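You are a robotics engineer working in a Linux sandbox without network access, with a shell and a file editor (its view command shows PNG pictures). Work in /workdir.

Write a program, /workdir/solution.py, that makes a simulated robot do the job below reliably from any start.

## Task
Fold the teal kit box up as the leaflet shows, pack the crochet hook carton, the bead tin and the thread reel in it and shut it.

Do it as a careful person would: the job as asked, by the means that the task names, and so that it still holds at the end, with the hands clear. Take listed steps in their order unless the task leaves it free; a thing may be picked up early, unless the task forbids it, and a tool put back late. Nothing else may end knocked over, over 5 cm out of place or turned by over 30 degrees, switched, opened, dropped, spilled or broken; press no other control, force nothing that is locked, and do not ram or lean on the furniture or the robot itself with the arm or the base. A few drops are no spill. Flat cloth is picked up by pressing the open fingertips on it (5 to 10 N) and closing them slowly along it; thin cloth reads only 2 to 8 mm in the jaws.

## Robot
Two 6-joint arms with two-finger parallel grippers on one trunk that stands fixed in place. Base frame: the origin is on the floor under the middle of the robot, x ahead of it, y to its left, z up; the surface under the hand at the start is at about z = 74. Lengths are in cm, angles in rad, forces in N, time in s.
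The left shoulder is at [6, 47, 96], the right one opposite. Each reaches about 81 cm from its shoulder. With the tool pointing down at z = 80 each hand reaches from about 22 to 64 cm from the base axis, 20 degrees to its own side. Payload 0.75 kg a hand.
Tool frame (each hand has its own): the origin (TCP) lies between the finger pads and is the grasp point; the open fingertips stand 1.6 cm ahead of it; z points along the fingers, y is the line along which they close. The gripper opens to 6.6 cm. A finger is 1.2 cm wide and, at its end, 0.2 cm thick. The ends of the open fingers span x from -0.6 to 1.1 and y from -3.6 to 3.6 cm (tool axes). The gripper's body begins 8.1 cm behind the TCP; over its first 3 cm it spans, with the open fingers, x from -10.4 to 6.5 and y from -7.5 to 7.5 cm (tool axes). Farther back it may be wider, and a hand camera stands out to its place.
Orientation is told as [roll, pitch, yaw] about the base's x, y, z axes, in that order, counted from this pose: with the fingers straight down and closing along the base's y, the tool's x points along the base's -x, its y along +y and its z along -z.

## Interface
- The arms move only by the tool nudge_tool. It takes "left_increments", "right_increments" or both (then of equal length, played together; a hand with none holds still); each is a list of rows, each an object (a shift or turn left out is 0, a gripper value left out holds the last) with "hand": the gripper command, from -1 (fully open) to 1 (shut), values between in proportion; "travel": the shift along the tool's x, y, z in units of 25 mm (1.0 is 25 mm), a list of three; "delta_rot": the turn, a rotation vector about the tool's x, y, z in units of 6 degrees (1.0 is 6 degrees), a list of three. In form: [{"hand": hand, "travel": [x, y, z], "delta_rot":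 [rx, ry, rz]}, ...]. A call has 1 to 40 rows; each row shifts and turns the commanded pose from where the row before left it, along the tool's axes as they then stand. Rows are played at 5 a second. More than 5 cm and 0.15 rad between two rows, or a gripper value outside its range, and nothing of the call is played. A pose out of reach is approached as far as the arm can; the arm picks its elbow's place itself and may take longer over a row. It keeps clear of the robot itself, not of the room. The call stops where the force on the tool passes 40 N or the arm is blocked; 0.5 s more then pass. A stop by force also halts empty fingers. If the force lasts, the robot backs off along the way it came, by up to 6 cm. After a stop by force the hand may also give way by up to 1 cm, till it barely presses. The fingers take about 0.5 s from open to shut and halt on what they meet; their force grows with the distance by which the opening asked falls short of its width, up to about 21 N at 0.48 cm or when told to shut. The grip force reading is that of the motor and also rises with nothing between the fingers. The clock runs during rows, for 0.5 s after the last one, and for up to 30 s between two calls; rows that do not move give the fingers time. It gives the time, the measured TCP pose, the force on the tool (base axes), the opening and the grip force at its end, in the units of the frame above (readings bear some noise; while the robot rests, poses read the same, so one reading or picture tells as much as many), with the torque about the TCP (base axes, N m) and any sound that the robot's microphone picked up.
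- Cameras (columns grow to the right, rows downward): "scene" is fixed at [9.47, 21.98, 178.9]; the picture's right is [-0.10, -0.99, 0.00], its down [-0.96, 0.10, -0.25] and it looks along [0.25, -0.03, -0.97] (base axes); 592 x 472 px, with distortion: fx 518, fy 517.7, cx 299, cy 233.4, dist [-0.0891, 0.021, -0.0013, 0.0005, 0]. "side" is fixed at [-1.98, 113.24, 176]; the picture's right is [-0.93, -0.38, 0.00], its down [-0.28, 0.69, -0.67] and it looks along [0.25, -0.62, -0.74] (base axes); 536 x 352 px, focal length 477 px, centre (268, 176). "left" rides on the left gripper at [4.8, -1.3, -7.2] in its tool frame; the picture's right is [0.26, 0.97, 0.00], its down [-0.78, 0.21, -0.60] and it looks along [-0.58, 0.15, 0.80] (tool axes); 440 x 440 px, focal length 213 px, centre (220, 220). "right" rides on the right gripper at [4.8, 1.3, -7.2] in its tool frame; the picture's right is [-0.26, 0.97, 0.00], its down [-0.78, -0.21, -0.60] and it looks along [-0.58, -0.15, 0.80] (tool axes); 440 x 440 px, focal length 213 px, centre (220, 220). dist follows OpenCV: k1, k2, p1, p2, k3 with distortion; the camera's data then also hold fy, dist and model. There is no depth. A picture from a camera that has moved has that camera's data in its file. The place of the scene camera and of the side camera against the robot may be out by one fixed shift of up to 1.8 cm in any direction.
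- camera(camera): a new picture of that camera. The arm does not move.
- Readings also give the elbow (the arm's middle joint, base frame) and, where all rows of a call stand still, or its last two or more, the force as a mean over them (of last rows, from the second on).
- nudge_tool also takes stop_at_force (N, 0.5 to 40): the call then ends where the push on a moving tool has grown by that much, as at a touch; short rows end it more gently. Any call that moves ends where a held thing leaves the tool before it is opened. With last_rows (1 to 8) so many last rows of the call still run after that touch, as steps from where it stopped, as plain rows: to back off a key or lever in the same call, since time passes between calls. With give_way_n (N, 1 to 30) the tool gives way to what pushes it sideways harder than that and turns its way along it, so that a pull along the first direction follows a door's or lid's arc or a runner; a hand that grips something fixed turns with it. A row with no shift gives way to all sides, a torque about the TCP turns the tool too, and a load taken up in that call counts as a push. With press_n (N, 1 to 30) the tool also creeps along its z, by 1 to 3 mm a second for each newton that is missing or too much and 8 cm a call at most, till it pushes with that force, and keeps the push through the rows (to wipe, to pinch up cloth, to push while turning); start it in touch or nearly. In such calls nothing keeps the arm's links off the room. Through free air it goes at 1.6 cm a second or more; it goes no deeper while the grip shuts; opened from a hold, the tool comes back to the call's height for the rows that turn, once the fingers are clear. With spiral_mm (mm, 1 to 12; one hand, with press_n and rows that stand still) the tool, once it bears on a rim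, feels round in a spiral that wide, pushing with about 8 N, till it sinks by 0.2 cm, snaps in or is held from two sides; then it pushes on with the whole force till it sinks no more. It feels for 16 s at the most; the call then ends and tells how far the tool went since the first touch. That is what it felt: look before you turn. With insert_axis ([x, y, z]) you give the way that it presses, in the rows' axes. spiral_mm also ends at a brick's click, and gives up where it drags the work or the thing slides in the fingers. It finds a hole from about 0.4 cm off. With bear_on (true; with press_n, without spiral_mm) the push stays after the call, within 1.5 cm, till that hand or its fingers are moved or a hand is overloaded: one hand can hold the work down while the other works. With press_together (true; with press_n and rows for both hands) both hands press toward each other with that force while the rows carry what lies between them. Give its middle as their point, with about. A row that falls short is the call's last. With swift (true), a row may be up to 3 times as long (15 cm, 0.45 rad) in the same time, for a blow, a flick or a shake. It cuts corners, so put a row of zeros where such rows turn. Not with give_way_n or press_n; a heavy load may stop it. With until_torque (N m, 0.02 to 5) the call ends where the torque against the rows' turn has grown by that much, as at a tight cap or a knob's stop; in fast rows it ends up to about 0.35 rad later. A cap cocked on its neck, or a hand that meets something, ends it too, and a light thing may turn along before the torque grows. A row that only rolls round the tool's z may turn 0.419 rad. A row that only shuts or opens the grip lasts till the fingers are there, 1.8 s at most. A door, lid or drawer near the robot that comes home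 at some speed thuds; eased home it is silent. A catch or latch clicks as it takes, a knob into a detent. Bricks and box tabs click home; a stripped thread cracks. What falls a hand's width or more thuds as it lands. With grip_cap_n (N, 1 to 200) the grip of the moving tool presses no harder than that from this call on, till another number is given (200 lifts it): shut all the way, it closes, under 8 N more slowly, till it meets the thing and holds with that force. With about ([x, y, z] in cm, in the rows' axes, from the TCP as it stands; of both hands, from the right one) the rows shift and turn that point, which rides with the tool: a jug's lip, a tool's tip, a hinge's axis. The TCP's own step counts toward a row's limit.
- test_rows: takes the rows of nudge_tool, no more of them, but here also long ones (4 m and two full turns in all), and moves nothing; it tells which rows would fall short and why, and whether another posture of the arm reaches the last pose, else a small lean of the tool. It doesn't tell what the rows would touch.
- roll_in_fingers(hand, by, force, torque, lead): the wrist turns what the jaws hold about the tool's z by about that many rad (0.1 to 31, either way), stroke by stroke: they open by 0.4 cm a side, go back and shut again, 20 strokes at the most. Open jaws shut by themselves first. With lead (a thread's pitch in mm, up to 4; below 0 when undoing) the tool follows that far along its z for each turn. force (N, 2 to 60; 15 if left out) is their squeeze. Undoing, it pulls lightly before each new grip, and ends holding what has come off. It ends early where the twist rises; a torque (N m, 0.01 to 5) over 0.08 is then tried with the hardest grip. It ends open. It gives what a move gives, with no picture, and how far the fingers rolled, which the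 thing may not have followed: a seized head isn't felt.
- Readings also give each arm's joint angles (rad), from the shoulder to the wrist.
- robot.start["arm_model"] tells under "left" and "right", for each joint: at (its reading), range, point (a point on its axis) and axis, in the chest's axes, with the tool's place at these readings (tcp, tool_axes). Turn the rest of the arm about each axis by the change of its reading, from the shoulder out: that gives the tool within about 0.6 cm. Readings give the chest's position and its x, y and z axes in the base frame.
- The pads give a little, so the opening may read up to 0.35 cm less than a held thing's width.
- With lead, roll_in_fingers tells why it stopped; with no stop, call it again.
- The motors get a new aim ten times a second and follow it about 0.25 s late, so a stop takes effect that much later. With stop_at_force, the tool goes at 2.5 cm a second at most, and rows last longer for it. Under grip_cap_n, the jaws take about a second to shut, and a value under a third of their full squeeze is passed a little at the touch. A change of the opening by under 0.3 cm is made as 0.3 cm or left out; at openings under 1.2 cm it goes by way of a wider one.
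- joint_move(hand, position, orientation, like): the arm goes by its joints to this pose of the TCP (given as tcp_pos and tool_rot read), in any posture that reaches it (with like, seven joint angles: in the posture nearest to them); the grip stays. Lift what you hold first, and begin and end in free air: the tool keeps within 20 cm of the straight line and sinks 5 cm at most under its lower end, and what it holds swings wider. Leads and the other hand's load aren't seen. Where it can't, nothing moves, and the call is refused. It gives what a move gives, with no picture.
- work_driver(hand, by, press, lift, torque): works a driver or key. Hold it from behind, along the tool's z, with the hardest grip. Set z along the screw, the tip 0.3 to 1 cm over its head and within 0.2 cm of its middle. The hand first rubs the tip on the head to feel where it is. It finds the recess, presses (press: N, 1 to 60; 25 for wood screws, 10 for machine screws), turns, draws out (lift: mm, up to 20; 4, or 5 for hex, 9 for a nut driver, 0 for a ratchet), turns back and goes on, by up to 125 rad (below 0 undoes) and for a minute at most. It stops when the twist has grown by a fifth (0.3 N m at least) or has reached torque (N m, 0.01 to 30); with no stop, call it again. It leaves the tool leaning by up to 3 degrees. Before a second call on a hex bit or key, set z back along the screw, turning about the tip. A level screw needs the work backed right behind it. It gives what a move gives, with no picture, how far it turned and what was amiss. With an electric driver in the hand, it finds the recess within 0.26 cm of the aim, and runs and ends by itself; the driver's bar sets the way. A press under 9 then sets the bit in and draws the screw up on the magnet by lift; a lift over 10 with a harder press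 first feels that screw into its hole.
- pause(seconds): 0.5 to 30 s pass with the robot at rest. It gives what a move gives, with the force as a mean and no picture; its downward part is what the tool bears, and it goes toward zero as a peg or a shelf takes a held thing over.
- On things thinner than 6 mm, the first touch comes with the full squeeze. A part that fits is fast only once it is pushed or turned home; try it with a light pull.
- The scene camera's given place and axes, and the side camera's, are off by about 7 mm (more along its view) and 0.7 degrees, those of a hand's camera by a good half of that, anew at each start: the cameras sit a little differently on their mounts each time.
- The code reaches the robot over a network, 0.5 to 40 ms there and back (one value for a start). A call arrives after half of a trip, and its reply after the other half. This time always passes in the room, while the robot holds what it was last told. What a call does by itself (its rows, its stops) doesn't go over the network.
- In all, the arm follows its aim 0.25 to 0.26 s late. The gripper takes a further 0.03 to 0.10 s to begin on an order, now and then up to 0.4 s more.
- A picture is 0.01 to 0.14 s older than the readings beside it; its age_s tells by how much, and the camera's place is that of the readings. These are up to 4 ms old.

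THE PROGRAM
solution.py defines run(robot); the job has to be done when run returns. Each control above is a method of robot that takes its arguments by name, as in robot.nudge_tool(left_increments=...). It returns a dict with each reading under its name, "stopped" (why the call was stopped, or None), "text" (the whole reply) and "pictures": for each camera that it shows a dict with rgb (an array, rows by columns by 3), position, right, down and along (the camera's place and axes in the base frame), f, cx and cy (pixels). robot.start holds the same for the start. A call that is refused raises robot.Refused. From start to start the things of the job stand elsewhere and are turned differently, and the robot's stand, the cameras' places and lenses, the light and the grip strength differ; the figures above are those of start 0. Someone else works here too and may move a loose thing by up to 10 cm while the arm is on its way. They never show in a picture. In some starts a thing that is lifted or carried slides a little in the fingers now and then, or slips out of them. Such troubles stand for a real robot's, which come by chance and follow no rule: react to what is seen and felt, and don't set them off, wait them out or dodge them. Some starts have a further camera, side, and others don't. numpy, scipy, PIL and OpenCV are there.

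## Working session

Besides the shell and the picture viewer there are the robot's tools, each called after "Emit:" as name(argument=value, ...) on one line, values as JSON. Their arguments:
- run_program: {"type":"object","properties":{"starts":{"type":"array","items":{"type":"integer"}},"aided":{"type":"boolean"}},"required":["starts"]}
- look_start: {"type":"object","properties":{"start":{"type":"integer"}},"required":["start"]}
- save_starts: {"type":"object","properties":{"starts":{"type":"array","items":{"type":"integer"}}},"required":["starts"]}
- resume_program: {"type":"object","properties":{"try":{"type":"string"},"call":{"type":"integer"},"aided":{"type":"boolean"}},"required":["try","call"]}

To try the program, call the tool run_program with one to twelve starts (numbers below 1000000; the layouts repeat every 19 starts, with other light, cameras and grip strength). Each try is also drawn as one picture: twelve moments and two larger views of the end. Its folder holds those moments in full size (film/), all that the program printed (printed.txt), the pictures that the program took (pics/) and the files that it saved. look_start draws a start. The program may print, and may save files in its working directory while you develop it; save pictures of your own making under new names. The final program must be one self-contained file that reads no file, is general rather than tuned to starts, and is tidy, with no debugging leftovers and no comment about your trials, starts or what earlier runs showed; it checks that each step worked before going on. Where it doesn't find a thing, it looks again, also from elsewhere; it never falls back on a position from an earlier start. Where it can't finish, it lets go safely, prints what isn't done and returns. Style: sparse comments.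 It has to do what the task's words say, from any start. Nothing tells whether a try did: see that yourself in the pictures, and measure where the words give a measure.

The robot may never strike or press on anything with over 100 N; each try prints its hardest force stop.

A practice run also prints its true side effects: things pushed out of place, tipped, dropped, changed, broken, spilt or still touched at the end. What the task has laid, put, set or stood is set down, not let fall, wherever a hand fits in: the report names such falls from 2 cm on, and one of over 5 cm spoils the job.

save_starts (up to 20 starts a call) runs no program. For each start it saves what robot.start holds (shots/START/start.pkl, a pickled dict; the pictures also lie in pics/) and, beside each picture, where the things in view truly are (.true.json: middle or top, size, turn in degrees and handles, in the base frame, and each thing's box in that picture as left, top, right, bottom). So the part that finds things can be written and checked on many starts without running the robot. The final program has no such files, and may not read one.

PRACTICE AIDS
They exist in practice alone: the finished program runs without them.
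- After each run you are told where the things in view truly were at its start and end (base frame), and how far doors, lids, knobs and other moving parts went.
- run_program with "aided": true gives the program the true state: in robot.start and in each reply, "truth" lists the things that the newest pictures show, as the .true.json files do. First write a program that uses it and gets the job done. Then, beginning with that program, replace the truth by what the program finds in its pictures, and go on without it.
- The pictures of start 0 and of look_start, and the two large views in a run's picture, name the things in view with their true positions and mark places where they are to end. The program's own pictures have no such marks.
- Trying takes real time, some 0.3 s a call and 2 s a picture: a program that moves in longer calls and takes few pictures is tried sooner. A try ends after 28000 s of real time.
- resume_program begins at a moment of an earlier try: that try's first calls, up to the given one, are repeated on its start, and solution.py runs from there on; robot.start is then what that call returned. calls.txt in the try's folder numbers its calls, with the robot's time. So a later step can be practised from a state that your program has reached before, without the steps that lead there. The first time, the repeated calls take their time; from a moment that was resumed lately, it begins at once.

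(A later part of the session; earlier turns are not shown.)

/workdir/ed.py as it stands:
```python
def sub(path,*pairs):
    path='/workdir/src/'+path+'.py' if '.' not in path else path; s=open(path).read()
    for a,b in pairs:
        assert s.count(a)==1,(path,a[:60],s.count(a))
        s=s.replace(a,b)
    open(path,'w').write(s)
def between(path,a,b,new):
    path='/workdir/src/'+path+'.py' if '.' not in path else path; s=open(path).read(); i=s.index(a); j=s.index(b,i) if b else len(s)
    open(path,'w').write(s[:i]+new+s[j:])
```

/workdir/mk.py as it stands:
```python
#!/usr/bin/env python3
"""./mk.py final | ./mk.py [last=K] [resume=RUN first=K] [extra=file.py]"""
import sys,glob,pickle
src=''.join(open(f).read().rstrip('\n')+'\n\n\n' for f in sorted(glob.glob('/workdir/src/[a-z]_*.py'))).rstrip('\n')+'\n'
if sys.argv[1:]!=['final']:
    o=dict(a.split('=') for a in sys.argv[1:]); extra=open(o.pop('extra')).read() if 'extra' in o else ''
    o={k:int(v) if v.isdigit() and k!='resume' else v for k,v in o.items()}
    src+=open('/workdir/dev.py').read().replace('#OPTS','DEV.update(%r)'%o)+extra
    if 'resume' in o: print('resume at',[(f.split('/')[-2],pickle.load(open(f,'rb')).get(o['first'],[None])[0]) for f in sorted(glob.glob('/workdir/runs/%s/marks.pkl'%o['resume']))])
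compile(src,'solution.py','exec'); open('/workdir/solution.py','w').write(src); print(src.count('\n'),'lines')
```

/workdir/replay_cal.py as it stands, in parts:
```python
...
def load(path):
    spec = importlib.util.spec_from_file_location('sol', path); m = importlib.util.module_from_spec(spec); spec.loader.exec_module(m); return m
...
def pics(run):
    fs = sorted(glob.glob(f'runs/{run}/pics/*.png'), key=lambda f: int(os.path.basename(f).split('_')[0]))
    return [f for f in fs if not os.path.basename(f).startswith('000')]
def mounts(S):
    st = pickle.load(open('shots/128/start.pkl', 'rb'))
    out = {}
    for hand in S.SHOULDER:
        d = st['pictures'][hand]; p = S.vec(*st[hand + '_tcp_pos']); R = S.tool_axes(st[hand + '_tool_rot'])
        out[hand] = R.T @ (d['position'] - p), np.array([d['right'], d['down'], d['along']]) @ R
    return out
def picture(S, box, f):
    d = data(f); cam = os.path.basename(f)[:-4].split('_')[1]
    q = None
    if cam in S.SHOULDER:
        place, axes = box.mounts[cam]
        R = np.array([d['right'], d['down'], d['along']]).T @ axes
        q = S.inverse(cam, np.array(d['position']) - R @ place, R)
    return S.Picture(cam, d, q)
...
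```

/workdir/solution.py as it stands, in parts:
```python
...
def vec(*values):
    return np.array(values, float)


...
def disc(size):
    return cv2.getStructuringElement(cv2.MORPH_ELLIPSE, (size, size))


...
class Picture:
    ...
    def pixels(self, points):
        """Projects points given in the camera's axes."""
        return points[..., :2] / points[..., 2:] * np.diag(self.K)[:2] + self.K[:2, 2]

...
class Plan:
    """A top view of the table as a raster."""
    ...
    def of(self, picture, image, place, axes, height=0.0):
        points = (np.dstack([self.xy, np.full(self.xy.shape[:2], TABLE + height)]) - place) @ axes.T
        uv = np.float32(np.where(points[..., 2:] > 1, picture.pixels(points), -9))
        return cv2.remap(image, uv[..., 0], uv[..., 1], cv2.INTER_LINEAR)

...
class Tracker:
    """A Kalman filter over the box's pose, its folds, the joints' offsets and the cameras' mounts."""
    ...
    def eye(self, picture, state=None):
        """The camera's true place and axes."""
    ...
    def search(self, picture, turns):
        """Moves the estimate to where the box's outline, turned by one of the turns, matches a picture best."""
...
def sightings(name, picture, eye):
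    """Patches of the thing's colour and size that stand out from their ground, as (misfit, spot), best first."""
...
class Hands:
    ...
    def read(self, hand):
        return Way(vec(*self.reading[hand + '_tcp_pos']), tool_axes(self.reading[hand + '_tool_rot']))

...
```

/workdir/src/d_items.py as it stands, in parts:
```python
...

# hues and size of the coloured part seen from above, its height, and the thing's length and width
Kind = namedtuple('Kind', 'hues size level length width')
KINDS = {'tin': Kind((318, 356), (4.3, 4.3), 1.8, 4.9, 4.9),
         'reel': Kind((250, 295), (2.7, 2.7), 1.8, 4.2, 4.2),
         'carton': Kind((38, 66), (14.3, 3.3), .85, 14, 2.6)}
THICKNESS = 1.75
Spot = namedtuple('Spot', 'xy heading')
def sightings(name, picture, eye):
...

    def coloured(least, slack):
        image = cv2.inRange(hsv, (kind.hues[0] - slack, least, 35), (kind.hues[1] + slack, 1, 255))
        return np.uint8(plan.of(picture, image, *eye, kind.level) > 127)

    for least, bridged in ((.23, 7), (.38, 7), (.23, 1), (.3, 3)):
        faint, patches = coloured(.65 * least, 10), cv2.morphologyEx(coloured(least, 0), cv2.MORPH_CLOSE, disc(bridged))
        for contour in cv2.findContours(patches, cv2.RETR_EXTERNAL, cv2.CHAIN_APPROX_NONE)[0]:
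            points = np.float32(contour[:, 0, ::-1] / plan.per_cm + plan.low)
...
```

View /tmp/m.png

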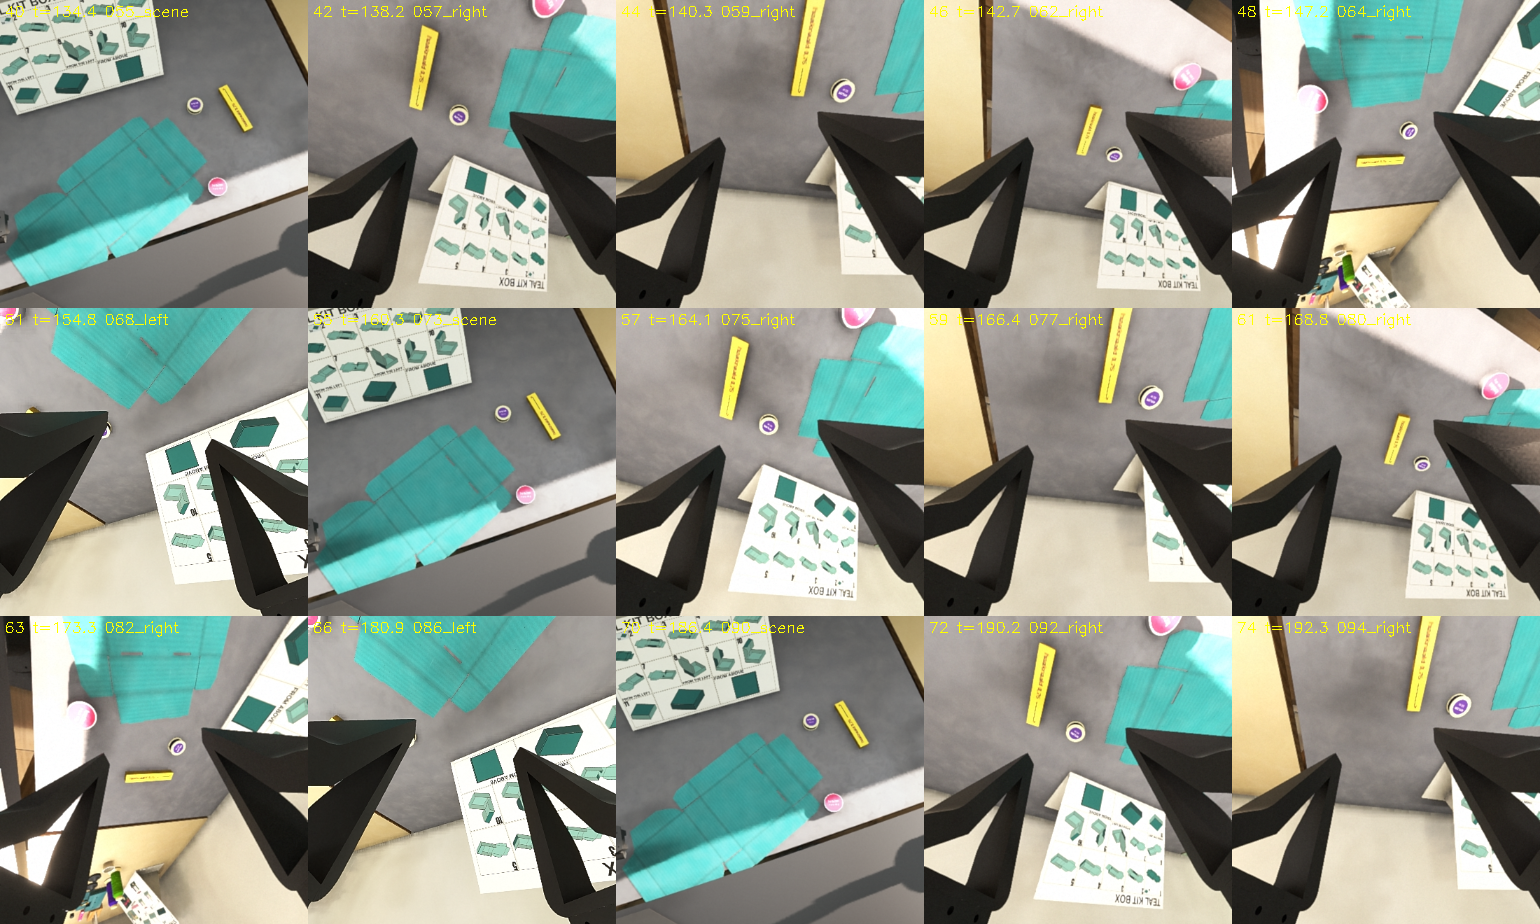

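```bash
cd /workdir && cat > t_tin.py <<'EOF'
import numpy as np, cv2, sys
from replay_cal import *
S = load('solution.py'); box = S.Tracker(); box.mounts = mounts(S)
tiles = []
for n in ('055_scene', '073_scene', '062_right', '064_right', '082_right'):
    p = picture(S, box, f'runs/080_start128/pics/{n}.png')
    plan = S.Plan((19, -14), (35, 2), 18); eye = box.eye(p)
    top = plan.of(p, p.rgb, *eye, 1.8)
    hsv = cv2.cvtColor(np.float32(top), cv2.COLOR_RGB2HSV)
    c = np.int32(np.argwhere((hsv[..., 1] > .15) & (hsv[..., 0] > 290)).mean(0))
    print(n, [(round(m, 2), s.xy.round(1)) for m, s in S.sightings('tin', p, eye)])
    print('   ', ' '.join('%d/%.2f/%d' % tuple(hsv[i, c[1] + 8]) for i in range(c[0] - 48, c[0] + 49, 8)))
    ms = [cv2.inRange(hsv, (lo, s, 35), (356, 1, 255)) for lo, s in ((318, .23), (298, .12))]
    tiles.append(np.vstack([top[..., ::-1]] + [np.dstack([m] * 3) for m in ms]))
cv2.imwrite('/tmp/m.png', np.hstack(tiles))
EOF
python3 t_tin.py 2>&1 | cut -c1-220
```

```text
055_scene []
    348/0.05/199 320/0.13/247 325/0.24/251 325/0.24/249 322/0.18/250 322/0.19/247 323/0.17/247 330/0.24/250 338/0.54/242 341/0.64/237 343/0.46/224 347/0.11/178 0/0.03/117
073_scene []
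    348/0.05/199 319/0.14/247 325/0.24/250 325/0.24/250 321/0.18/250 321/0.18/246 325/0.17/247 329/0.24/250 338/0.54/242 342/0.63/237 344/0.45/225 344/0.11/177 0/0.03/117
062_right []
    21/0.08/240 326/0.17/248 324/0.22/255 321/0.20/255 324/0.20/251 307/0.03/255 324/0.14/250 330/0.04/255 334/0.40/242 337/0.59/251 342/0.62/237 6/0.12/241 15/0.08/149
064_right []
    300/0.05/255 304/0.05/253 0/0.00/255 294/0.04/252 0/0.00/254 329/0.21/252 339/0.53/255 347/0.69/249 355/0.14/252 30/0.11/105 18/0.09/110 18/0.08/119 21/0.09/126
082_right []
    295/0.05/255 300/0.05/255 0/0.00/254 295/0.05/254 300/0.00/255 329/0.22/250 340/0.56/252 346/0.68/253 320/0.01/255 18/0.10/102 18/0.09/110 18/0.08/118 20/0.07/124
```

View /tmp/m.png

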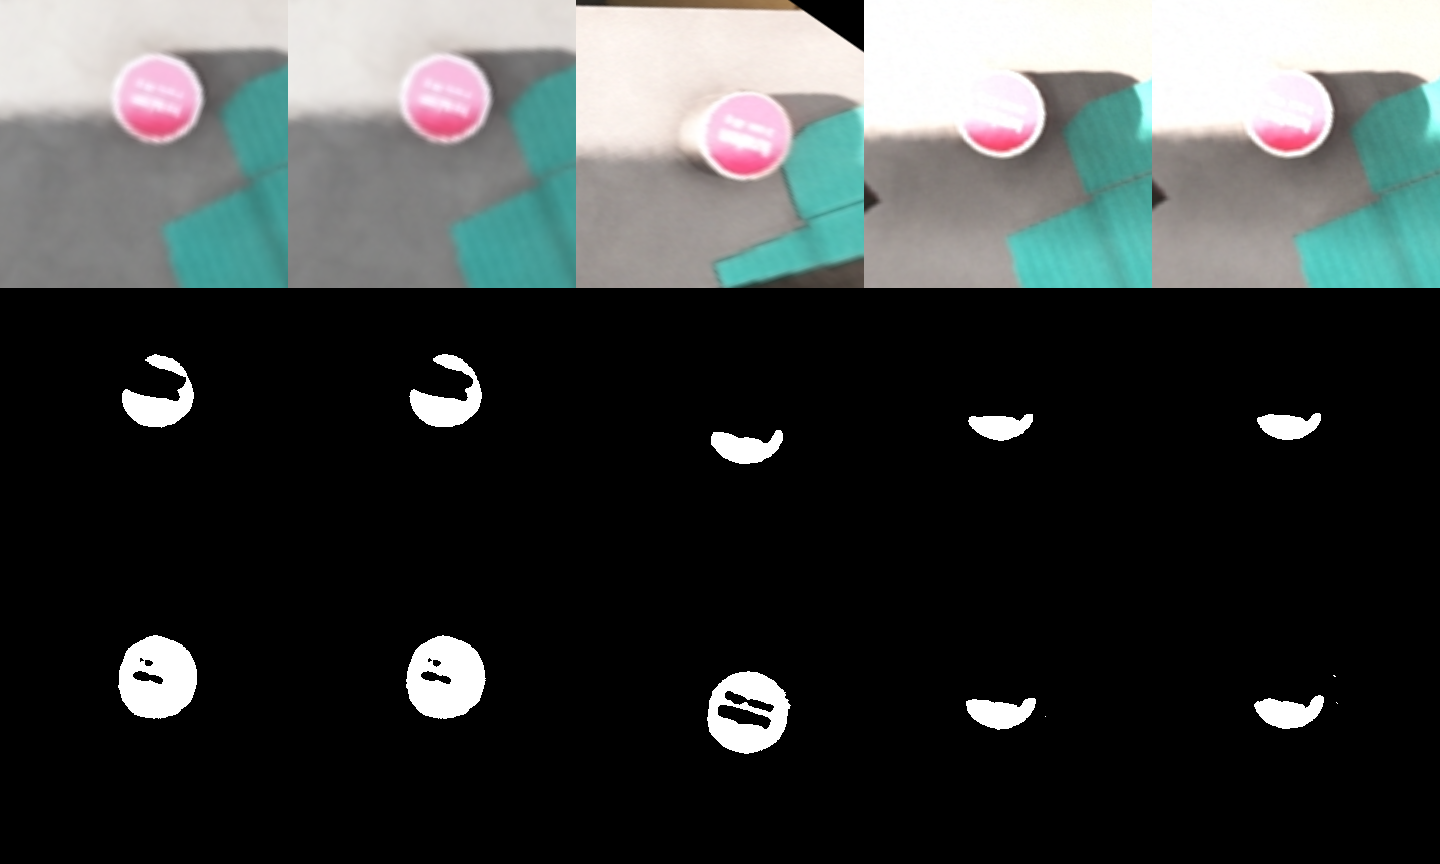

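```bash
cd /workdir && cp solution.py old/solution_080.py && cat > t_ed.py <<'EOF'
from ed import sub
sub('src/d_items.py',
 ('''# hues and size of the coloured part seen from above, its height, and the thing's length and width
Kind = namedtuple('Kind', 'hues size level length width')
KINDS = {'tin': Kind((318, 356), (4.3, 4.3), 1.8, 4.9, 4.9),
         'reel': Kind((250, 295), (2.7, 2.7), 1.8, 4.2, 4.2),
         'carton': Kind((38, 66), (14.3, 3.3), .85, 14, 2.6)}
''', '''# the coloured part's hues, its hues and least saturation in glare, its size and height; the thing's length and width
Kind = namedtuple('Kind', 'hues bleached size level length width')
KINDS = {'tin': Kind((318, 356), (290, 335, .03), (4.3, 4.3), 1.8, 4.9, 4.9),
         'reel': Kind((250, 295), (260, 305, .04), (2.7, 2.7), 1.8, 4.2, 4.2),
         'carton': Kind((38, 66), (48, 68, .12), (14.3, 3.3), .85, 14, 2.6)}
'''),
 ('''    def coloured(least, slack):
        image = cv2.inRange(hsv, (kind.hues[0] - slack, least, 35), (kind.hues[1] + slack, 1, 255))
        return np.uint8(plan.of(picture, image, *eye, kind.level) > 127)

    for least, bridged in ((.23, 7), (.38, 7), (.23, 1), (.3, 3)):
        faint, patches = coloured(.65 * least, 10), cv2.morphologyEx(coloured(least, 0), cv2.MORPH_CLOSE, disc(bridged))
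''', '''    def coloured(least, pale, slack):
        image = cv2.inRange(hsv, (kind.hues[0] - slack, least, 35), (kind.hues[1] + slack, 1, 255))
        if pale:
            image |= cv2.inRange(hsv, (kind.bleached[0] - slack, pale, 235), (kind.bleached[1] + slack, 1, 256))
        return np.uint8(plan.of(picture, image, *eye, kind.level) > 127)

    palest = kind.bleached[2]
    for least, pale, bridged in ((.23, 0, 7), (.38, 0, 7), (.23, 0, 1), (.3, 0, 3), (.23, palest + .08, 7), (.23, palest, 7)):
        faint = coloured(.65 * least, .65 * pale, 10)
        patches = cv2.morphologyEx(coloured(least, pale, 0), cv2.MORPH_CLOSE, disc(bridged))
'''))
EOF
PYTHONPATH=. python3 t_ed.py && ./mk.py final && python3 t_tin.py 2>&1 | grep -v "^   " | cut -c1-200
cat > t_fp.py <<'EOF'
import numpy as np, sys, glob
from replay_cal import *
from multiprocessing import Pool
cv2.setNumThreads(1)
N, O = load('solution.py'), load('old/solution_080.py')
box = N.Tracker(); box.mounts = mounts(N)
def one(f):
    p = picture(N, box, f); eye = box.eye(p); out = []
    if (p.rgb.max(2) > 235).mean() < .002: return out
    for name in N.KINDS:
        a, b = O.sightings(name, p, eye), N.sightings(name, p, eye)
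        new = [(m, s) for m, s in b if m < .35 and all(np.linalg.norm(s.xy - t.xy) > .5 for _, t in a)]
        if new: out.append(f'{f[5:]} {name} new {new[0][0]:.2f} {new[0][1].xy.round(1)} old ' + (f'{a[0][0]:.2f} {a[0][1].xy.round(1)}' if a else '-'))
    return out
if __name__ == '__main__':
    fs = [f for r in sys.argv[1:] for d in sorted(glob.glob('runs/' + r)) for f in pics(d[5:])[::2]]
    print(len(fs))
    with Pool(2) as p:
        for out in p.imap(one, fs, 8):
            for l in out: print(l, flush=True)
EOF
timeout 560 python3 t_fp.py '080_start*' > /tmp/fp.txt 2>&1; wc -l /tmp/fp.txt; head -60 /tmp/fp.txt | cut -c1-130
```

```text
1876 lines
055_scene [(np.float64(0.06), array([24.6, -5.3])), (np.float64(0.16), array([24.3, -5.3]))]
073_scene [(np.float64(0.07), array([24.5, -5.3])), (np.float64(0.15), array([24.4, -5.3]))]
062_right [(np.float64(0.07), array([26.5, -4.5])), (np.float64(0.1), array([26.5, -4.6]))]
064_right [(np.float64(0.12), array([25.5, -6.1]))]
082_right [(np.float64(0.09), array([25.5, -6.2]))]
27 /tmp/fp.txt
903
080_start128/pics/004_scene.png tin new 0.05 [24.6 -5.2] old -
080_start128/pics/039_right.png tin new 0.13 [26.1 -4.8] old -
080_start128/pics/046_right.png tin new 0.17 [25.2 -6. ] old -
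080_start128/pics/062_right.png tin new 0.07 [26.5 -4.5] old -
080_start128/pics/080_right.png tin new 0.07 [26.5 -4.5] old -
080_start128/pics/096_right.png tin new 0.10 [26.5 -4.4] old -
080_start128/pics/113_right.png tin new 0.07 [26.5 -4.5] old -
080_start128/pics/130_right.png tin new 0.07 [26.5 -4.5] old -
080_start210/pics/014_left.png carton new 0.20 [ 35.3 -39.3] old 0.16 [17.2 15.9]
080_start219/pics/195_left.png carton new 0.31 [19.7 -6.4] old 0.28 [ 52.1 -23.9]
080_start219/pics/419_left.png tin new 0.09 [ 34.5 -29.2] old -
080_start219/pics/461_left.png tin new 0.06 [ 34.5 -29.5] old -
080_start219/pics/474_left.png tin new 0.15 [ 34.7 -29.4] old -
080_start228/pics/016_left.png tin new 0.31 [29.3  9.6] old -
080_start228/pics/022_left.png tin new 0.21 [28.6 11.3] old -
080_start228/pics/078_left.png tin new 0.07 [ 36.2 -21.9] old -
080_start228/pics/398_left.png tin new 0.20 [ 34.1 -22.2] old -
080_start228/pics/414_left.png tin new 0.24 [ 34.1 -22.1] old -
080_start228/pics/467_left.png tin new 0.10 [ 32.6 -27.5] old -
080_start228/pics/481_left.png tin new 0.22 [ 33.2 -23.3] old -
080_start235/pics/254_left.png carton new 0.32 [ 61.2 -43.8] old 0.35 [ 28.1 -21.5]
080_start236/pics/241_left.png carton new 0.27 [ 17.  -23.4] old -
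080_start236/pics/328_left.png carton new 0.16 [ 17.1 -22.5] old -
080_start236/pics/388_left.png carton new 0.28 [18.5 -4.3] old 0.40 [18.3 -4.9]
080_start236/pics/470_left.png carton new 0.25 [ 16.9 -23.1] old -
080_start254/pics/148_left.png reel new 0.21 [ 50.7 -33.7] old 0.02 [ 50.6 -33.2]
```

```bash
cd /workdir && cat > t_fpv.py <<'EOF'
import re
from replay_cal import *
S = load('solution.py'); box = S.Tracker(); box.mounts = mounts(S)
tiles = []
for l in open('/tmp/fp.txt').read().splitlines()[1:]:
    if 'start128' in l: continue
    f, name = l.split()[:2]; xy = list(map(float, re.search(r'\[(.*?)\]', l).group(1).split()))
    p = picture(S, box, 'runs/' + f); place, axes = box.eye(p)
    uv = p.pixels(axes @ (S.vec(*xy, 75.5) - place)); im = p.rgb[..., ::-1].copy()
    cv2.circle(im, tuple(map(int, uv)), 30, (0, 0, 255), 2); im = cv2.resize(im, (260, 260), interpolation=cv2.INTER_AREA)
    cv2.putText(im, f[9:12] + ' ' + f.split('/')[-1][:-4] + ' ' + name, (3, 14), 0, .5, (0, 0, 255), 1); tiles.append(im)
while len(tiles) % 6: tiles.append(tiles[0] * 0)
cv2.imwrite('/tmp/m.png', np.vstack([np.hstack(tiles[i:i + 6]) for i in range(0, len(tiles), 6)]))
EOF
python3 t_fpv.py
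```

```text
(no output)
```

View /tmp/m.png

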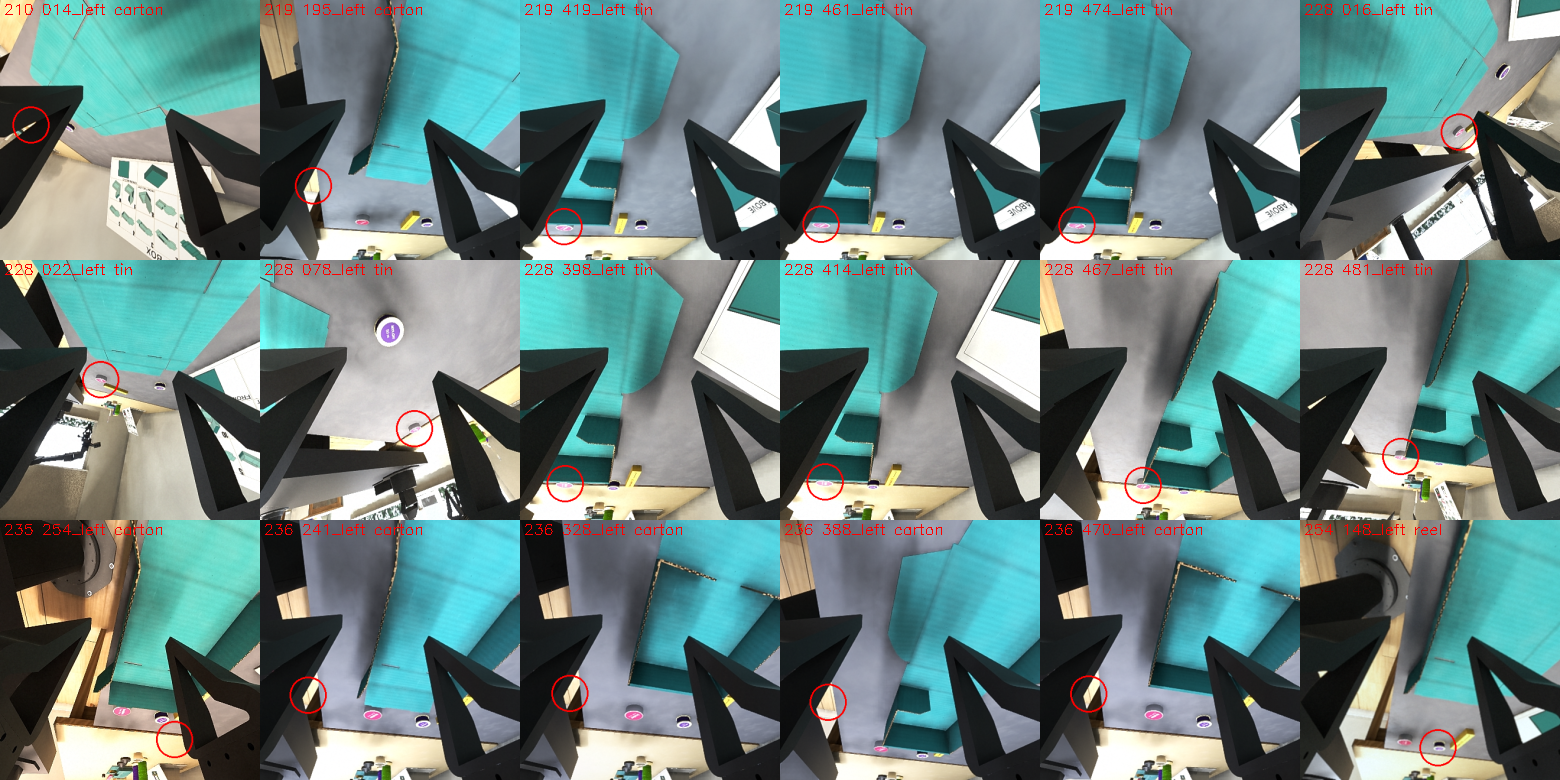

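```bash
cd /workdir && cat > t_ed.py <<'EOF'
from ed import sub
sub('src/d_items.py',
 ('''# the coloured part's hues, its hues and least saturation in glare, its size and height; the thing's length and width
''', '''# the coloured part's hues, those that glare bleaches it to, its size and its height; the thing's length and width
'''),
 ('(290, 335, .03)', '(290, 335)'), ('(260, 305, .04)', '(260, 305)'), ('(48, 68, .12)', 'None'),
 ('''    palest = kind.bleached[2]
    for least, pale, bridged in ((.23, 0, 7), (.38, 0, 7), (.23, 0, 1), (.3, 0, 3), (.23, palest + .08, 7), (.23, palest, 7)):
''', '''    in_glare = [(.23, .11, 7), (.23, .03, 7)] if kind.bleached else []
    for least, pale, bridged in [(.23, 0, 7), (.38, 0, 7), (.23, 0, 1), (.3, 0, 3)] + in_glare:
'''))
EOF
PYTHONPATH=. python3 t_ed.py && ./mk.py final && sed -n 1,38p src/d_items.py | cut -c1-140 && timeout 560 python3 t_fp.py '075_start*' '071_start10[0-5]' > /tmp/fp.txt 2>&1; wc -l /tmp/fp.txt; grep -v start128 /tmp/fp.txt | head -40 | cut -c1-130
```

```text
1876 lines
# ---------------------------------------------------------------- the things to pack

# the coloured part's hues, those that glare bleaches it to, its size and its height; the thing's length and width
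Kind = namedtuple('Kind', 'hues bleached size level length width')
KINDS = {'tin': Kind((318, 356), (290, 335), (4.3, 4.3), 1.8, 4.9, 4.9),
         'reel': Kind((250, 295), (260, 305), (2.7, 2.7), 1.8, 4.2, 4.2),
         'carton': Kind((38, 66), None, (14.3, 3.3), .85, 14, 2.6)}
THICKNESS = 1.75
Spot = namedtuple('Spot', 'xy heading')


def sightings(name, picture, eye):
    """Patches of the thing's colour and size that stand out from their ground, as (misfit, spot), best first."""
    kind, plan, found = KINDS[name], Plan((14, -46), (76, 60), 6), []
    hsv = cv2.cvtColor(np.float32(cv2.GaussianBlur(picture.rgb, (0, 0), .6)), cv2.COLOR_RGB2HSV)

    def coloured(least, pale, slack):
        image = cv2.inRange(hsv, (kind.hues[0] - slack, least, 35), (kind.hues[1] + slack, 1, 255))
        if pale:
            image |= cv2.inRange(hsv, (kind.bleached[0] - slack, pale, 235), (kind.bleached[1] + slack, 1, 256))
        return np.uint8(plan.of(picture, image, *eye, kind.level) > 127)

    in_glare = [(.23, .11, 7), (.23, .03, 7)] if kind.bleached else []
    for least, pale, bridged in [(.23, 0, 7), (.38, 0, 7), (.23, 0, 1), (.3, 0, 3)] + in_glare:
        faint = coloured(.65 * least, .65 * pale, 10)
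        patches = cv2.morphologyEx(coloured(least, pale, 0), cv2.MORPH_CLOSE, disc(bridged))
        for contour in cv2.findContours(patches, cv2.RETR_EXTERNAL, cv2.CHAIN_APPROX_NONE)[0]:
            points = np.float32(contour[:, 0, ::-1] / plan.per_cm + plan.low)
            middle, sides, heading = cv2.minAreaRect(points)
            if min(sides) < 1.2 or cv2.contourArea(points) < .55 * np.prod(sides):
                continue
            misfit = np.hypot(*np.log((np.sort(sides)[::-1] + .2) / kind.size) * (1, .4 if name == 'carton' else 1))
            rim, inside = (cv2.drawContours(np.zeros_like(faint), [contour], 0, 1, width) for width in (20, -1))
            if misfit < .45 and faint[(rim > 0) & (cv2.dilate(inside, disc(11)) == 0)].mean() < .35:
                found.append((misfit, Spot(vec(*middle), heading + 90 * (sides[1] > sides[0]))))
    return sorted(found, key=lambda sighting: sighting[0])


41 /tmp/fp.txt
1636
075_start122/pics/015_left.png tin new 0.05 [28.7 -7.2] old -
075_start122/pics/252_left.png tin new 0.16 [ 34.6 -27.1] old -
075_start122/pics/339_left.png tin new 0.12 [ 34.4 -27. ] old -
075_start122/pics/356_left.png tin new 0.09 [ 34.3 -27.9] old -
075_start122/pics/380_left.png tin new 0.21 [ 34.2 -28.3] old -
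075_start122/pics/393_left.png tin new 0.07 [ 34.3 -28.5] old -
075_start122/pics/411_left.png tin new 0.04 [ 34.3 -28.7] old -
075_start122/pics/422_left.png tin new 0.13 [ 34.6 -27.1] old -
075_start122/pics/443_left.png tin new 0.20 [ 34.9 -28.8] old -
075_start122/pics/462_left.png tin new 0.26 [ 34.8 -28.5] old -
075_start122/pics/477_left.png tin new 0.03 [ 34.9 -28.2] old -
075_start122/pics/477_left.png reel new 0.16 [ 51.  -31.1] old -
075_start122/pics/488_left.png tin new 0.14 [ 34.5 -27. ] old -
075_start131/pics/418_left.png reel new 0.22 [ 58.7 -26.4] old 0.11 [ 57.4 -21.3]
075_start131/pics/508_right.png tin new 0.06 [ 32.5 -27.6] old -
075_start132/pics/132_left.png reel new 0.25 [ 52.8 -21. ] old 0.07 [ 50.9 -17.4]
075_start132/pics/171_left.png reel new 0.13 [ 54.8 -17.1] old 0.20 [ 54.4 -13.6]
075_start132/pics/203_left.png reel new 0.06 [ 53.9 -18.2] old 0.14 [ 53.1 -14.5]
075_start132/pics/392_left.png tin new 0.13 [ 33.3 -17.1] old -
075_start132/pics/409_left.png tin new 0.18 [ 33.  -17.4] old -
075_start132/pics/428_left.png tin new 0.18 [ 32.5 -17.9] old -
075_start132/pics/444_left.png tin new 0.13 [ 32.9 -17.6] old -
075_start132/pics/474_left.png tin new 0.03 [ 30.4 -20.3] old -
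075_start132/pics/474_left.png reel new 0.27 [ 52.6 -21. ] old -
071_start103/pics/004_scene.png tin new 0.06 [29.  -8.9] old -
071_start103/pics/484_scene.png reel new 0.27 [ 25.5 -20.5] old 0.06 [ 48.9 -29.2]
071_start103/pics/580_scene.png reel new 0.34 [ 25.4 -20.8] old -
071_start103/pics/586_scene.png reel new 0.29 [ 25.5 -20.5] old -
071_start105/pics/102_left.png reel new 0.26 [ 60.8 -25. ] old 0.10 [ 57.9 -20.5]
071_start105/pics/126_left.png reel new 0.13 [ 60.4 -24.6] old 0.11 [ 57.9 -20.3]
071_start105/pics/144_left.png reel new 0.25 [ 60.5 -24.7] old 0.11 [ 57.7 -20.4]
071_start105/pics/172_left.png reel new 0.25 [ 60.7 -25.1] old 0.08 [ 57.6 -20.3]
071_start105/pics/452_left.png reel new 0.33 [ 60.4 -24.6] old -
071_start105/pics/470_left.png reel new 0.32 [ 60.8 -24.8] old -
071_start105/pics/485_left.png reel new 0.31 [ 60.8 -25.1] old -
```

```bash
cd /workdir && (head -1 /tmp/fp.txt; grep -v start128 /tmp/fp.txt | grep "reel\|103/\|508_\|474_" | head -18) > /tmp/fp2.txt && mv /tmp/fp2.txt /tmp/fp.txt && python3 t_fpv.py
```

```text
(no output)
```

View /tmp/m.png

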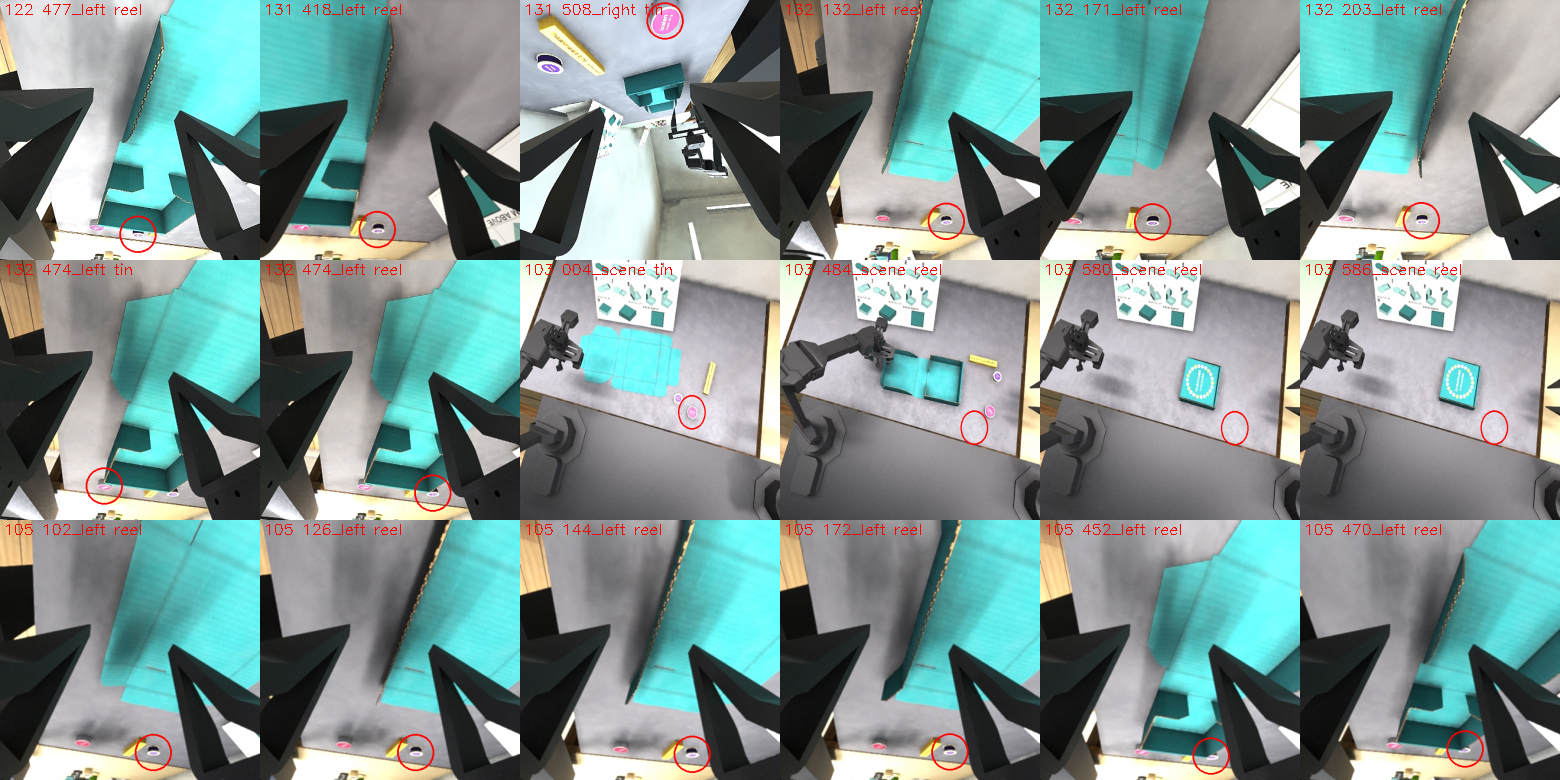

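```bash
cd /workdir && cat > t_ed.py <<'EOF'
from ed import sub
sub('src/d_items.py',
 ('''    def coloured(least, pale, slack):
        image = cv2.inRange(hsv, (kind.hues[0] - slack, least, 35), (kind.hues[1] + slack, 1, 255))
        if pale:
            image |= cv2.inRange(hsv, (kind.bleached[0] - slack, pale, 235), (kind.bleached[1] + slack, 1, 256))
        return np.uint8(plan.of(picture, image, *eye, kind.level) > 127)

    in_glare = [(.23, .11, 7), (.23, .03, 7)] if kind.bleached else []
    for least, pale, bridged in [(.23, 0, 7), (.38, 0, 7), (.23, 0, 1), (.3, 0, 3)] + in_glare:
        faint = coloured(.65 * least, .65 * pale, 10)
        patches = cv2.morphologyEx(coloured(least, pale, 0), cv2.MORPH_CLOSE, disc(bridged))
''', '''    def coloured(shades, share=1.0, slack=0):
        image = np.max([cv2.inRange(hsv, (low - slack, share * saturation, brightness), (high + slack, 1, 256))
                        for (low, high), saturation, brightness in shades], 0)
        return np.uint8(plan.of(picture, image, *eye, kind.level) > 127)

    passes = [([(kind.hues, least, 35)], bridged) for least, bridged in ((.23, 7), (.38, 7), (.23, 1), (.3, 3))]
    if kind.bleached:
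        passes += [([(kind.hues, .23, 35), (kind.bleached, .11, 235), (kind.bleached, least, 250)], 7) for least in (.11, .03)]
    for shades, bridged in passes:
        faint, patches = coloured(shades, .65, 10), cv2.morphologyEx(coloured(shades), cv2.MORPH_CLOSE, disc(bridged))
'''))
EOF
PYTHONPATH=. python3 t_ed.py && ./mk.py final && python3 t_tin.py 2>&1 | grep -v "^   " | cut -c1-200
sed -i 's/pics(d\[5:\])\[::2\]\]/pics(d[5:]) if "left" not in f]/' t_fp.py; timeout 570 python3 t_fp.py '071_start10[0-5]' '075_start12[2-4]' '075_start13[12]' '080_start2[123]*' > /tmp/fp.txt 2>&1; wc -l /tmp/fp.txt; grep -v start128 /tmp/fp.txt | head -40 | cut -c1-130
```

```text
1876 lines
055_scene [(np.float64(0.06), array([24.6, -5.3])), (np.float64(0.1), array([24.5, -5.4]))]
073_scene [(np.float64(0.07), array([24.5, -5.3])), (np.float64(0.1), array([24.5, -5.4]))]
062_right [(np.float64(0.07), array([26.5, -4.5])), (np.float64(0.1), array([26.5, -4.6]))]
064_right [(np.float64(0.12), array([25.5, -6.1]))]
082_right [(np.float64(0.09), array([25.5, -6.2]))]
4 /tmp/fp.txt
2276
071_start103/pics/004_scene.png tin new 0.06 [29.  -8.9] old -
071_start103/pics/047_scene.png tin new 0.06 [29.  -8.9] old -
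075_start131/pics/508_right.png tin new 0.08 [ 32.4 -27.6] old -
```

Emit:
run_program(starts=[128])

```text
start 128: the program ran to its end; ended at 1055 s after 613 calls; force stops 1, the hardest at 40 N; side effects: none; picture: runs/081_start128/film.png
truly, at the start (base frame, cm): teal kit box middle [34.4, 15.1, 74.1], turned 22.0 degrees; crochet hook carton middle [45.4, -18.4, 74.8], turned 8.0 degrees; teal kit box inside top [34.4, 15.2, 74.2], turned 22.0 degrees; bead tin middle [26.7, -6.0, 74.9], turned -105.0 degrees; thread reel middle [49.6, -8.3, 74.9], turned -97.0 degrees; teal kit box right side middle [45.0, 19.2, 74.1], turned to -0.0 degrees (shut 90.0, open 0.0); teal kit box back wall middle [30.3, 25.5, 74.1], turned to -0.0 degrees (shut 90.0, open 0.0); teal kit box right back ear middle [40.9, 29.5, 74.1], turned to 0.0 degrees (shut 90.0, open 0.0); teal kit box inner wall middle [40.7, -0.8, 74.1], turned to -0.0 degrees (shut 90.0, open 0.0); teal kit box left front ear middle [28.0, 0.6, 74.1], turned to -0.0 degrees (shut 90.0, open 0.0); teal kit box front wall middle [38.5, 4.7, 74.1], turned to -0.0 degrees (shut 90.0, open 0.0); teal kit box left side middle [23.9, 10.9, 74.1], turned to 0.0 degrees (shut 90.0, open 0.0); teal kit box wall top middle [39.6, 1.9, 74.1], turned to -0.0 degrees (shut 90.0, open 0.0); teal kit box right front ear middle [49.0, 8.8, 74.1], turned to -0.0 degrees (shut 90.0, open 0.0); teal kit box left back ear middle [19.9, 21.3, 74.1], turned to 0.0 degrees (shut 90.0, open 0.0); teal kit box lid middle [26.4, 35.5, 74.1], turned to -0.0 degrees (shut 90.0, open 0.0)
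truly, at the end (base frame, cm): teal kit box middle [39.0, -0.7, 74.1], turned 0.0 degrees; crochet hook carton middle [38.9, 2.7, 75.0], turned 0.0 degrees; teal kit box inside top [39.0, -0.6, 74.2], turned 0.0 degrees; bead tin middle [35.3, -3.0, 75.1], turned -127.0 degrees; thread reel middle [42.9, -3.1, 75.1], turned -75.0 degrees; small bead cup middle [44.0, -68.5, 75.3], turned -90.0 degrees; teal kit box wall top middle [39.0, -8.9, 79.5], turned to 94.8 degrees (shut 90.0, open 0.0); teal kit box left front ear middle [33.3, -8.9, 76.8], turned to 89.6 degrees (shut 90.0, open 0.0); cone seat middle [40.0, -78.0, 75.1], turned -90.0 degrees; teal kit box front wall middle [39.0, -9.2, 76.8], turned to 89.5 degrees (shut 90.0, open 0.0); lime thread cone middle [49.0, -77.0, 79.9], turned -90.0 degrees; teal kit box inner wall middle [39.0, -8.6, 76.8], turned to 84.4 degrees (shut 90.0, open 0.0); teal kit box left back ear middle [33.3, 7.6, 76.8], turned to 89.5 degrees (shut 90.0, open 0.0); teal kit box lid flap middle [39.0, -8.3, 76.8], turned to 86.3 degrees (shut 90.0, open 0.0); teal kit box back wall middle [39.0, 7.9, 76.8], turned to 87.9 degrees (shut 90.0, open 0.0); teal kit box right front ear middle [44.7, -8.9, 76.8], turned to 89.6 degrees (shut 90.0, open 0.0)
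truly, parts that move: teal kit box right side turns from 90 (shut) to 0 (open) degrees: -0 at the start, -0 to 160.2 on the way, 89.8 at the end; teal kit box back wall turns from 90 (shut) to 0 (open) degrees: -0 at the start, -14.5 to 90.5 on the way, 87.9 at the end; teal kit box right back ear turns from 90 (shut) to 0 (open) degrees: 0 at the start, -67.3 to 90.2 on the way, 89.5 at the end; teal kit box inner wall turns from 90 (shut) to 0 (open) degrees: -0 at the start, -0.3 to 130.9 on the way, 84.4 at the end; teal kit box left front ear turns from 90 (shut) to 0 (open) degrees: -0 at the start, -38.1 to 160.3 on the way, 89.6 at the end; teal kit box front wall turns from 90 (shut) to 0 (open) degrees: -0 at the start, -0.2 to 90.6 on the way, 89.5 at the end; teal kit box left side turns from 90 (shut) to 0 (open) degrees: 0 at the start, 0 to 152.5 on the way, 89.8 at the end; teal kit box wall top turns from 90 (shut) to 0 (open) degrees: -0 at the start, -0.1 to 96.5 on the way, 94.8 at the end
```

Emit:
save_starts(starts=[260,261,262,263,264,265,266,267,268,269,270,271,272,273,274,275,276,277,278,279])

```text
shots/260: start.pkl, pics/000_scene.true.json, pics/000_right.true.json, pics/000_left.true.json, pics/000_side.true.json
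shots/261: start.pkl, pics/000_scene.true.json, pics/000_right.true.json, pics/000_left.true.json, pics/000_side.true.json
shots/262: start.pkl, pics/000_scene.true.json, pics/000_right.true.json, pics/000_left.true.json, pics/000_side.true.json
shots/263: start.pkl, pics/000_scene.true.json, pics/000_right.true.json, pics/000_left.true.json, pics/000_side.true.json
shots/264: start.pkl, pics/000_scene.true.json, pics/000_right.true.json, pics/000_left.true.json, pics/000_side.true.json
shots/265: start.pkl, pics/000_scene.true.json, pics/000_right.true.json, pics/000_left.true.json, pics/000_side.true.json
shots/266: start.pkl, pics/000_scene.true.json, pics/000_right.true.json, pics/000_left.true.json, pics/000_side.true.json
shots/267: start.pkl, pics/000_scene.true.json, pics/000_right.true.json, pics/000_left.true.json, pics/000_side.true.json
shots/268: start.pkl, pics/000_scene.true.json, pics/000_right.true.json, pics/000_left.true.json, pics/000_side.true.json
shots/269: start.pkl, pics/000_scene.true.json, pics/000_right.true.json, pics/000_left.true.json, pics/000_side.true.json
shots/270: start.pkl, pics/000_scene.true.json, pics/000_right.true.json, pics/000_left.true.json, pics/000_side.true.json
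shots/271: start.pkl, pics/000_scene.true.json, pics/000_right.true.json, pics/000_left.true.json, pics/000_side.true.json
shots/272: start.pkl, pics/000_scene.true.json, pics/000_right.true.json, pics/000_left.true.json, pics/000_side.true.json
shots/273: start.pkl, pics/000_scene.true.json, pics/000_right.true.json, pics/000_left.true.json, pics/000_side.true.json
shots/274: start.pkl, pics/000_scene.true.json, pics/000_right.true.json, pics/000_left.true.json, pics/000_side.true.json
shots/275: start.pkl, pics/000_scene.true.json, pics/000_right.true.json, pics/000_left.true.json, pics/000_side.true.json
shots/276: start.pkl, pics/000_scene.true.json, pics/000_right.true.json, pics/000_left.true.json, pics/000_side.true.json
shots/277: start.pkl, pics/000_scene.true.json, pics/000_right.true.json, pics/000_left.true.json, pics/000_side.true.json
shots/278: start.pkl, pics/000_scene.true.json, pics/000_right.true.json, pics/000_left.true.json, pics/000_side.true.json
shots/279: start.pkl, pics/000_scene.true.json, pics/000_right.true.json, pics/000_left.true.json, pics/000_side.true.json
```

Emit:
save_starts(starts=[280,281,282,283,284,285,286,287,288,289,290,291,292,293,294,295,296,297,298,299])

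```text
shots/280: start.pkl, pics/000_scene.true.json, pics/000_right.true.json, pics/000_left.true.json, pics/000_side.true.json
shots/281: start.pkl, pics/000_scene.true.json, pics/000_right.true.json, pics/000_left.true.json, pics/000_side.true.json
shots/282: start.pkl, pics/000_scene.true.json, pics/000_right.true.json, pics/000_left.true.json, pics/000_side.true.json
shots/283: start.pkl, pics/000_scene.true.json, pics/000_right.true.json, pics/000_left.true.json, pics/000_side.true.json
shots/284: start.pkl, pics/000_scene.true.json, pics/000_right.true.json, pics/000_left.true.json, pics/000_side.true.json
shots/285: start.pkl, pics/000_scene.true.json, pics/000_right.true.json, pics/000_left.true.json, pics/000_side.true.json
shots/286: start.pkl, pics/000_scene.true.json, pics/000_right.true.json, pics/000_left.true.json, pics/000_side.true.json
shots/287: start.pkl, pics/000_scene.true.json, pics/000_right.true.json, pics/000_left.true.json, pics/000_side.true.json
shots/288: start.pkl, pics/000_scene.true.json, pics/000_right.true.json, pics/000_left.true.json, pics/000_side.true.json
shots/289: start.pkl, pics/000_scene.true.json, pics/000_right.true.json, pics/000_left.true.json, pics/000_side.true.json
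shots/290: start.pkl, pics/000_scene.true.json, pics/000_right.true.json, pics/000_left.true.json, pics/000_side.true.json
shots/291: start.pkl, pics/000_scene.true.json, pics/000_right.true.json, pics/000_left.true.json, pics/000_side.true.json
shots/292: start.pkl, pics/000_scene.true.json, pics/000_right.true.json, pics/000_left.true.json, pics/000_side.true.json
shots/293: start.pkl, pics/000_scene.true.json, pics/000_right.true.json, pics/000_left.true.json, pics/000_side.true.json
shots/294: start.pkl, pics/000_scene.true.json, pics/000_right.true.json, pics/000_left.true.json, pics/000_side.true.json
shots/295: start.pkl, pics/000_scene.true.json, pics/000_right.true.json, pics/000_left.true.json, pics/000_side.true.json
shots/296: start.pkl, pics/000_scene.true.json, pics/000_right.true.json, pics/000_left.true.json, pics/000_side.true.json
shots/297: start.pkl, pics/000_scene.true.json, pics/000_right.true.json, pics/000_left.true.json, pics/000_side.true.json
shots/298: start.pkl, pics/000_scene.true.json, pics/000_right.true.json, pics/000_left.true.json, pics/000_side.true.json
shots/299: start.pkl, pics/000_scene.true.json, pics/000_right.true.json, pics/000_left.true.json, pics/000_side.true.json
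```

Emit:
save_starts(starts=[300,301,302,303,304,305,306,307,308,309,310,311,312,313,314,315,316,317,318,319])

```text
shots/300: start.pkl, pics/000_scene.true.json, pics/000_right.true.json, pics/000_left.true.json, pics/000_side.true.json
shots/301: start.pkl, pics/000_scene.true.json, pics/000_right.true.json, pics/000_left.true.json, pics/000_side.true.json
shots/302: start.pkl, pics/000_scene.true.json, pics/000_right.true.json, pics/000_left.true.json, pics/000_side.true.json
shots/303: start.pkl, pics/000_scene.true.json, pics/000_right.true.json, pics/000_left.true.json, pics/000_side.true.json
shots/304: start.pkl, pics/000_scene.true.json, pics/000_right.true.json, pics/000_left.true.json, pics/000_side.true.json
shots/305: start.pkl, pics/000_scene.true.json, pics/000_right.true.json, pics/000_left.true.json, pics/000_side.true.json
shots/306: start.pkl, pics/000_scene.true.json, pics/000_right.true.json, pics/000_left.true.json, pics/000_side.true.json
shots/307: start.pkl, pics/000_scene.true.json, pics/000_right.true.json, pics/000_left.true.json, pics/000_side.true.json
shots/308: start.pkl, pics/000_scene.true.json, pics/000_right.true.json, pics/000_left.true.json, pics/000_side.true.json
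shots/309: start.pkl, pics/000_scene.true.json, pics/000_right.true.json, pics/000_left.true.json, pics/000_side.true.json
shots/310: start.pkl, pics/000_scene.true.json, pics/000_right.true.json, pics/000_left.true.json, pics/000_side.true.json
shots/311: start.pkl, pics/000_scene.true.json, pics/000_right.true.json, pics/000_left.true.json, pics/000_side.true.json
shots/312: start.pkl, pics/000_scene.true.json, pics/000_right.true.json, pics/000_left.true.json, pics/000_side.true.json
shots/313: start.pkl, pics/000_scene.true.json, pics/000_right.true.json, pics/000_left.true.json, pics/000_side.true.json
shots/314: start.pkl, pics/000_scene.true.json, pics/000_right.true.json, pics/000_left.true.json, pics/000_side.true.json
shots/315: start.pkl, pics/000_scene.true.json, pics/000_right.true.json, pics/000_left.true.json, pics/000_side.true.json
shots/316: start.pkl, pics/000_scene.true.json, pics/000_right.true.json, pics/000_left.true.json, pics/000_side.true.json
shots/317: start.pkl, pics/000_scene.true.json, pics/000_right.true.json, pics/000_left.true.json, pics/000_side.true.json
shots/318: start.pkl, pics/000_scene.true.json, pics/000_right.true.json, pics/000_left.true.json, pics/000_side.true.json
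shots/319: start.pkl, pics/000_scene.true.json, pics/000_right.true.json, pics/000_left.true.json, pics/000_side.true.json
```

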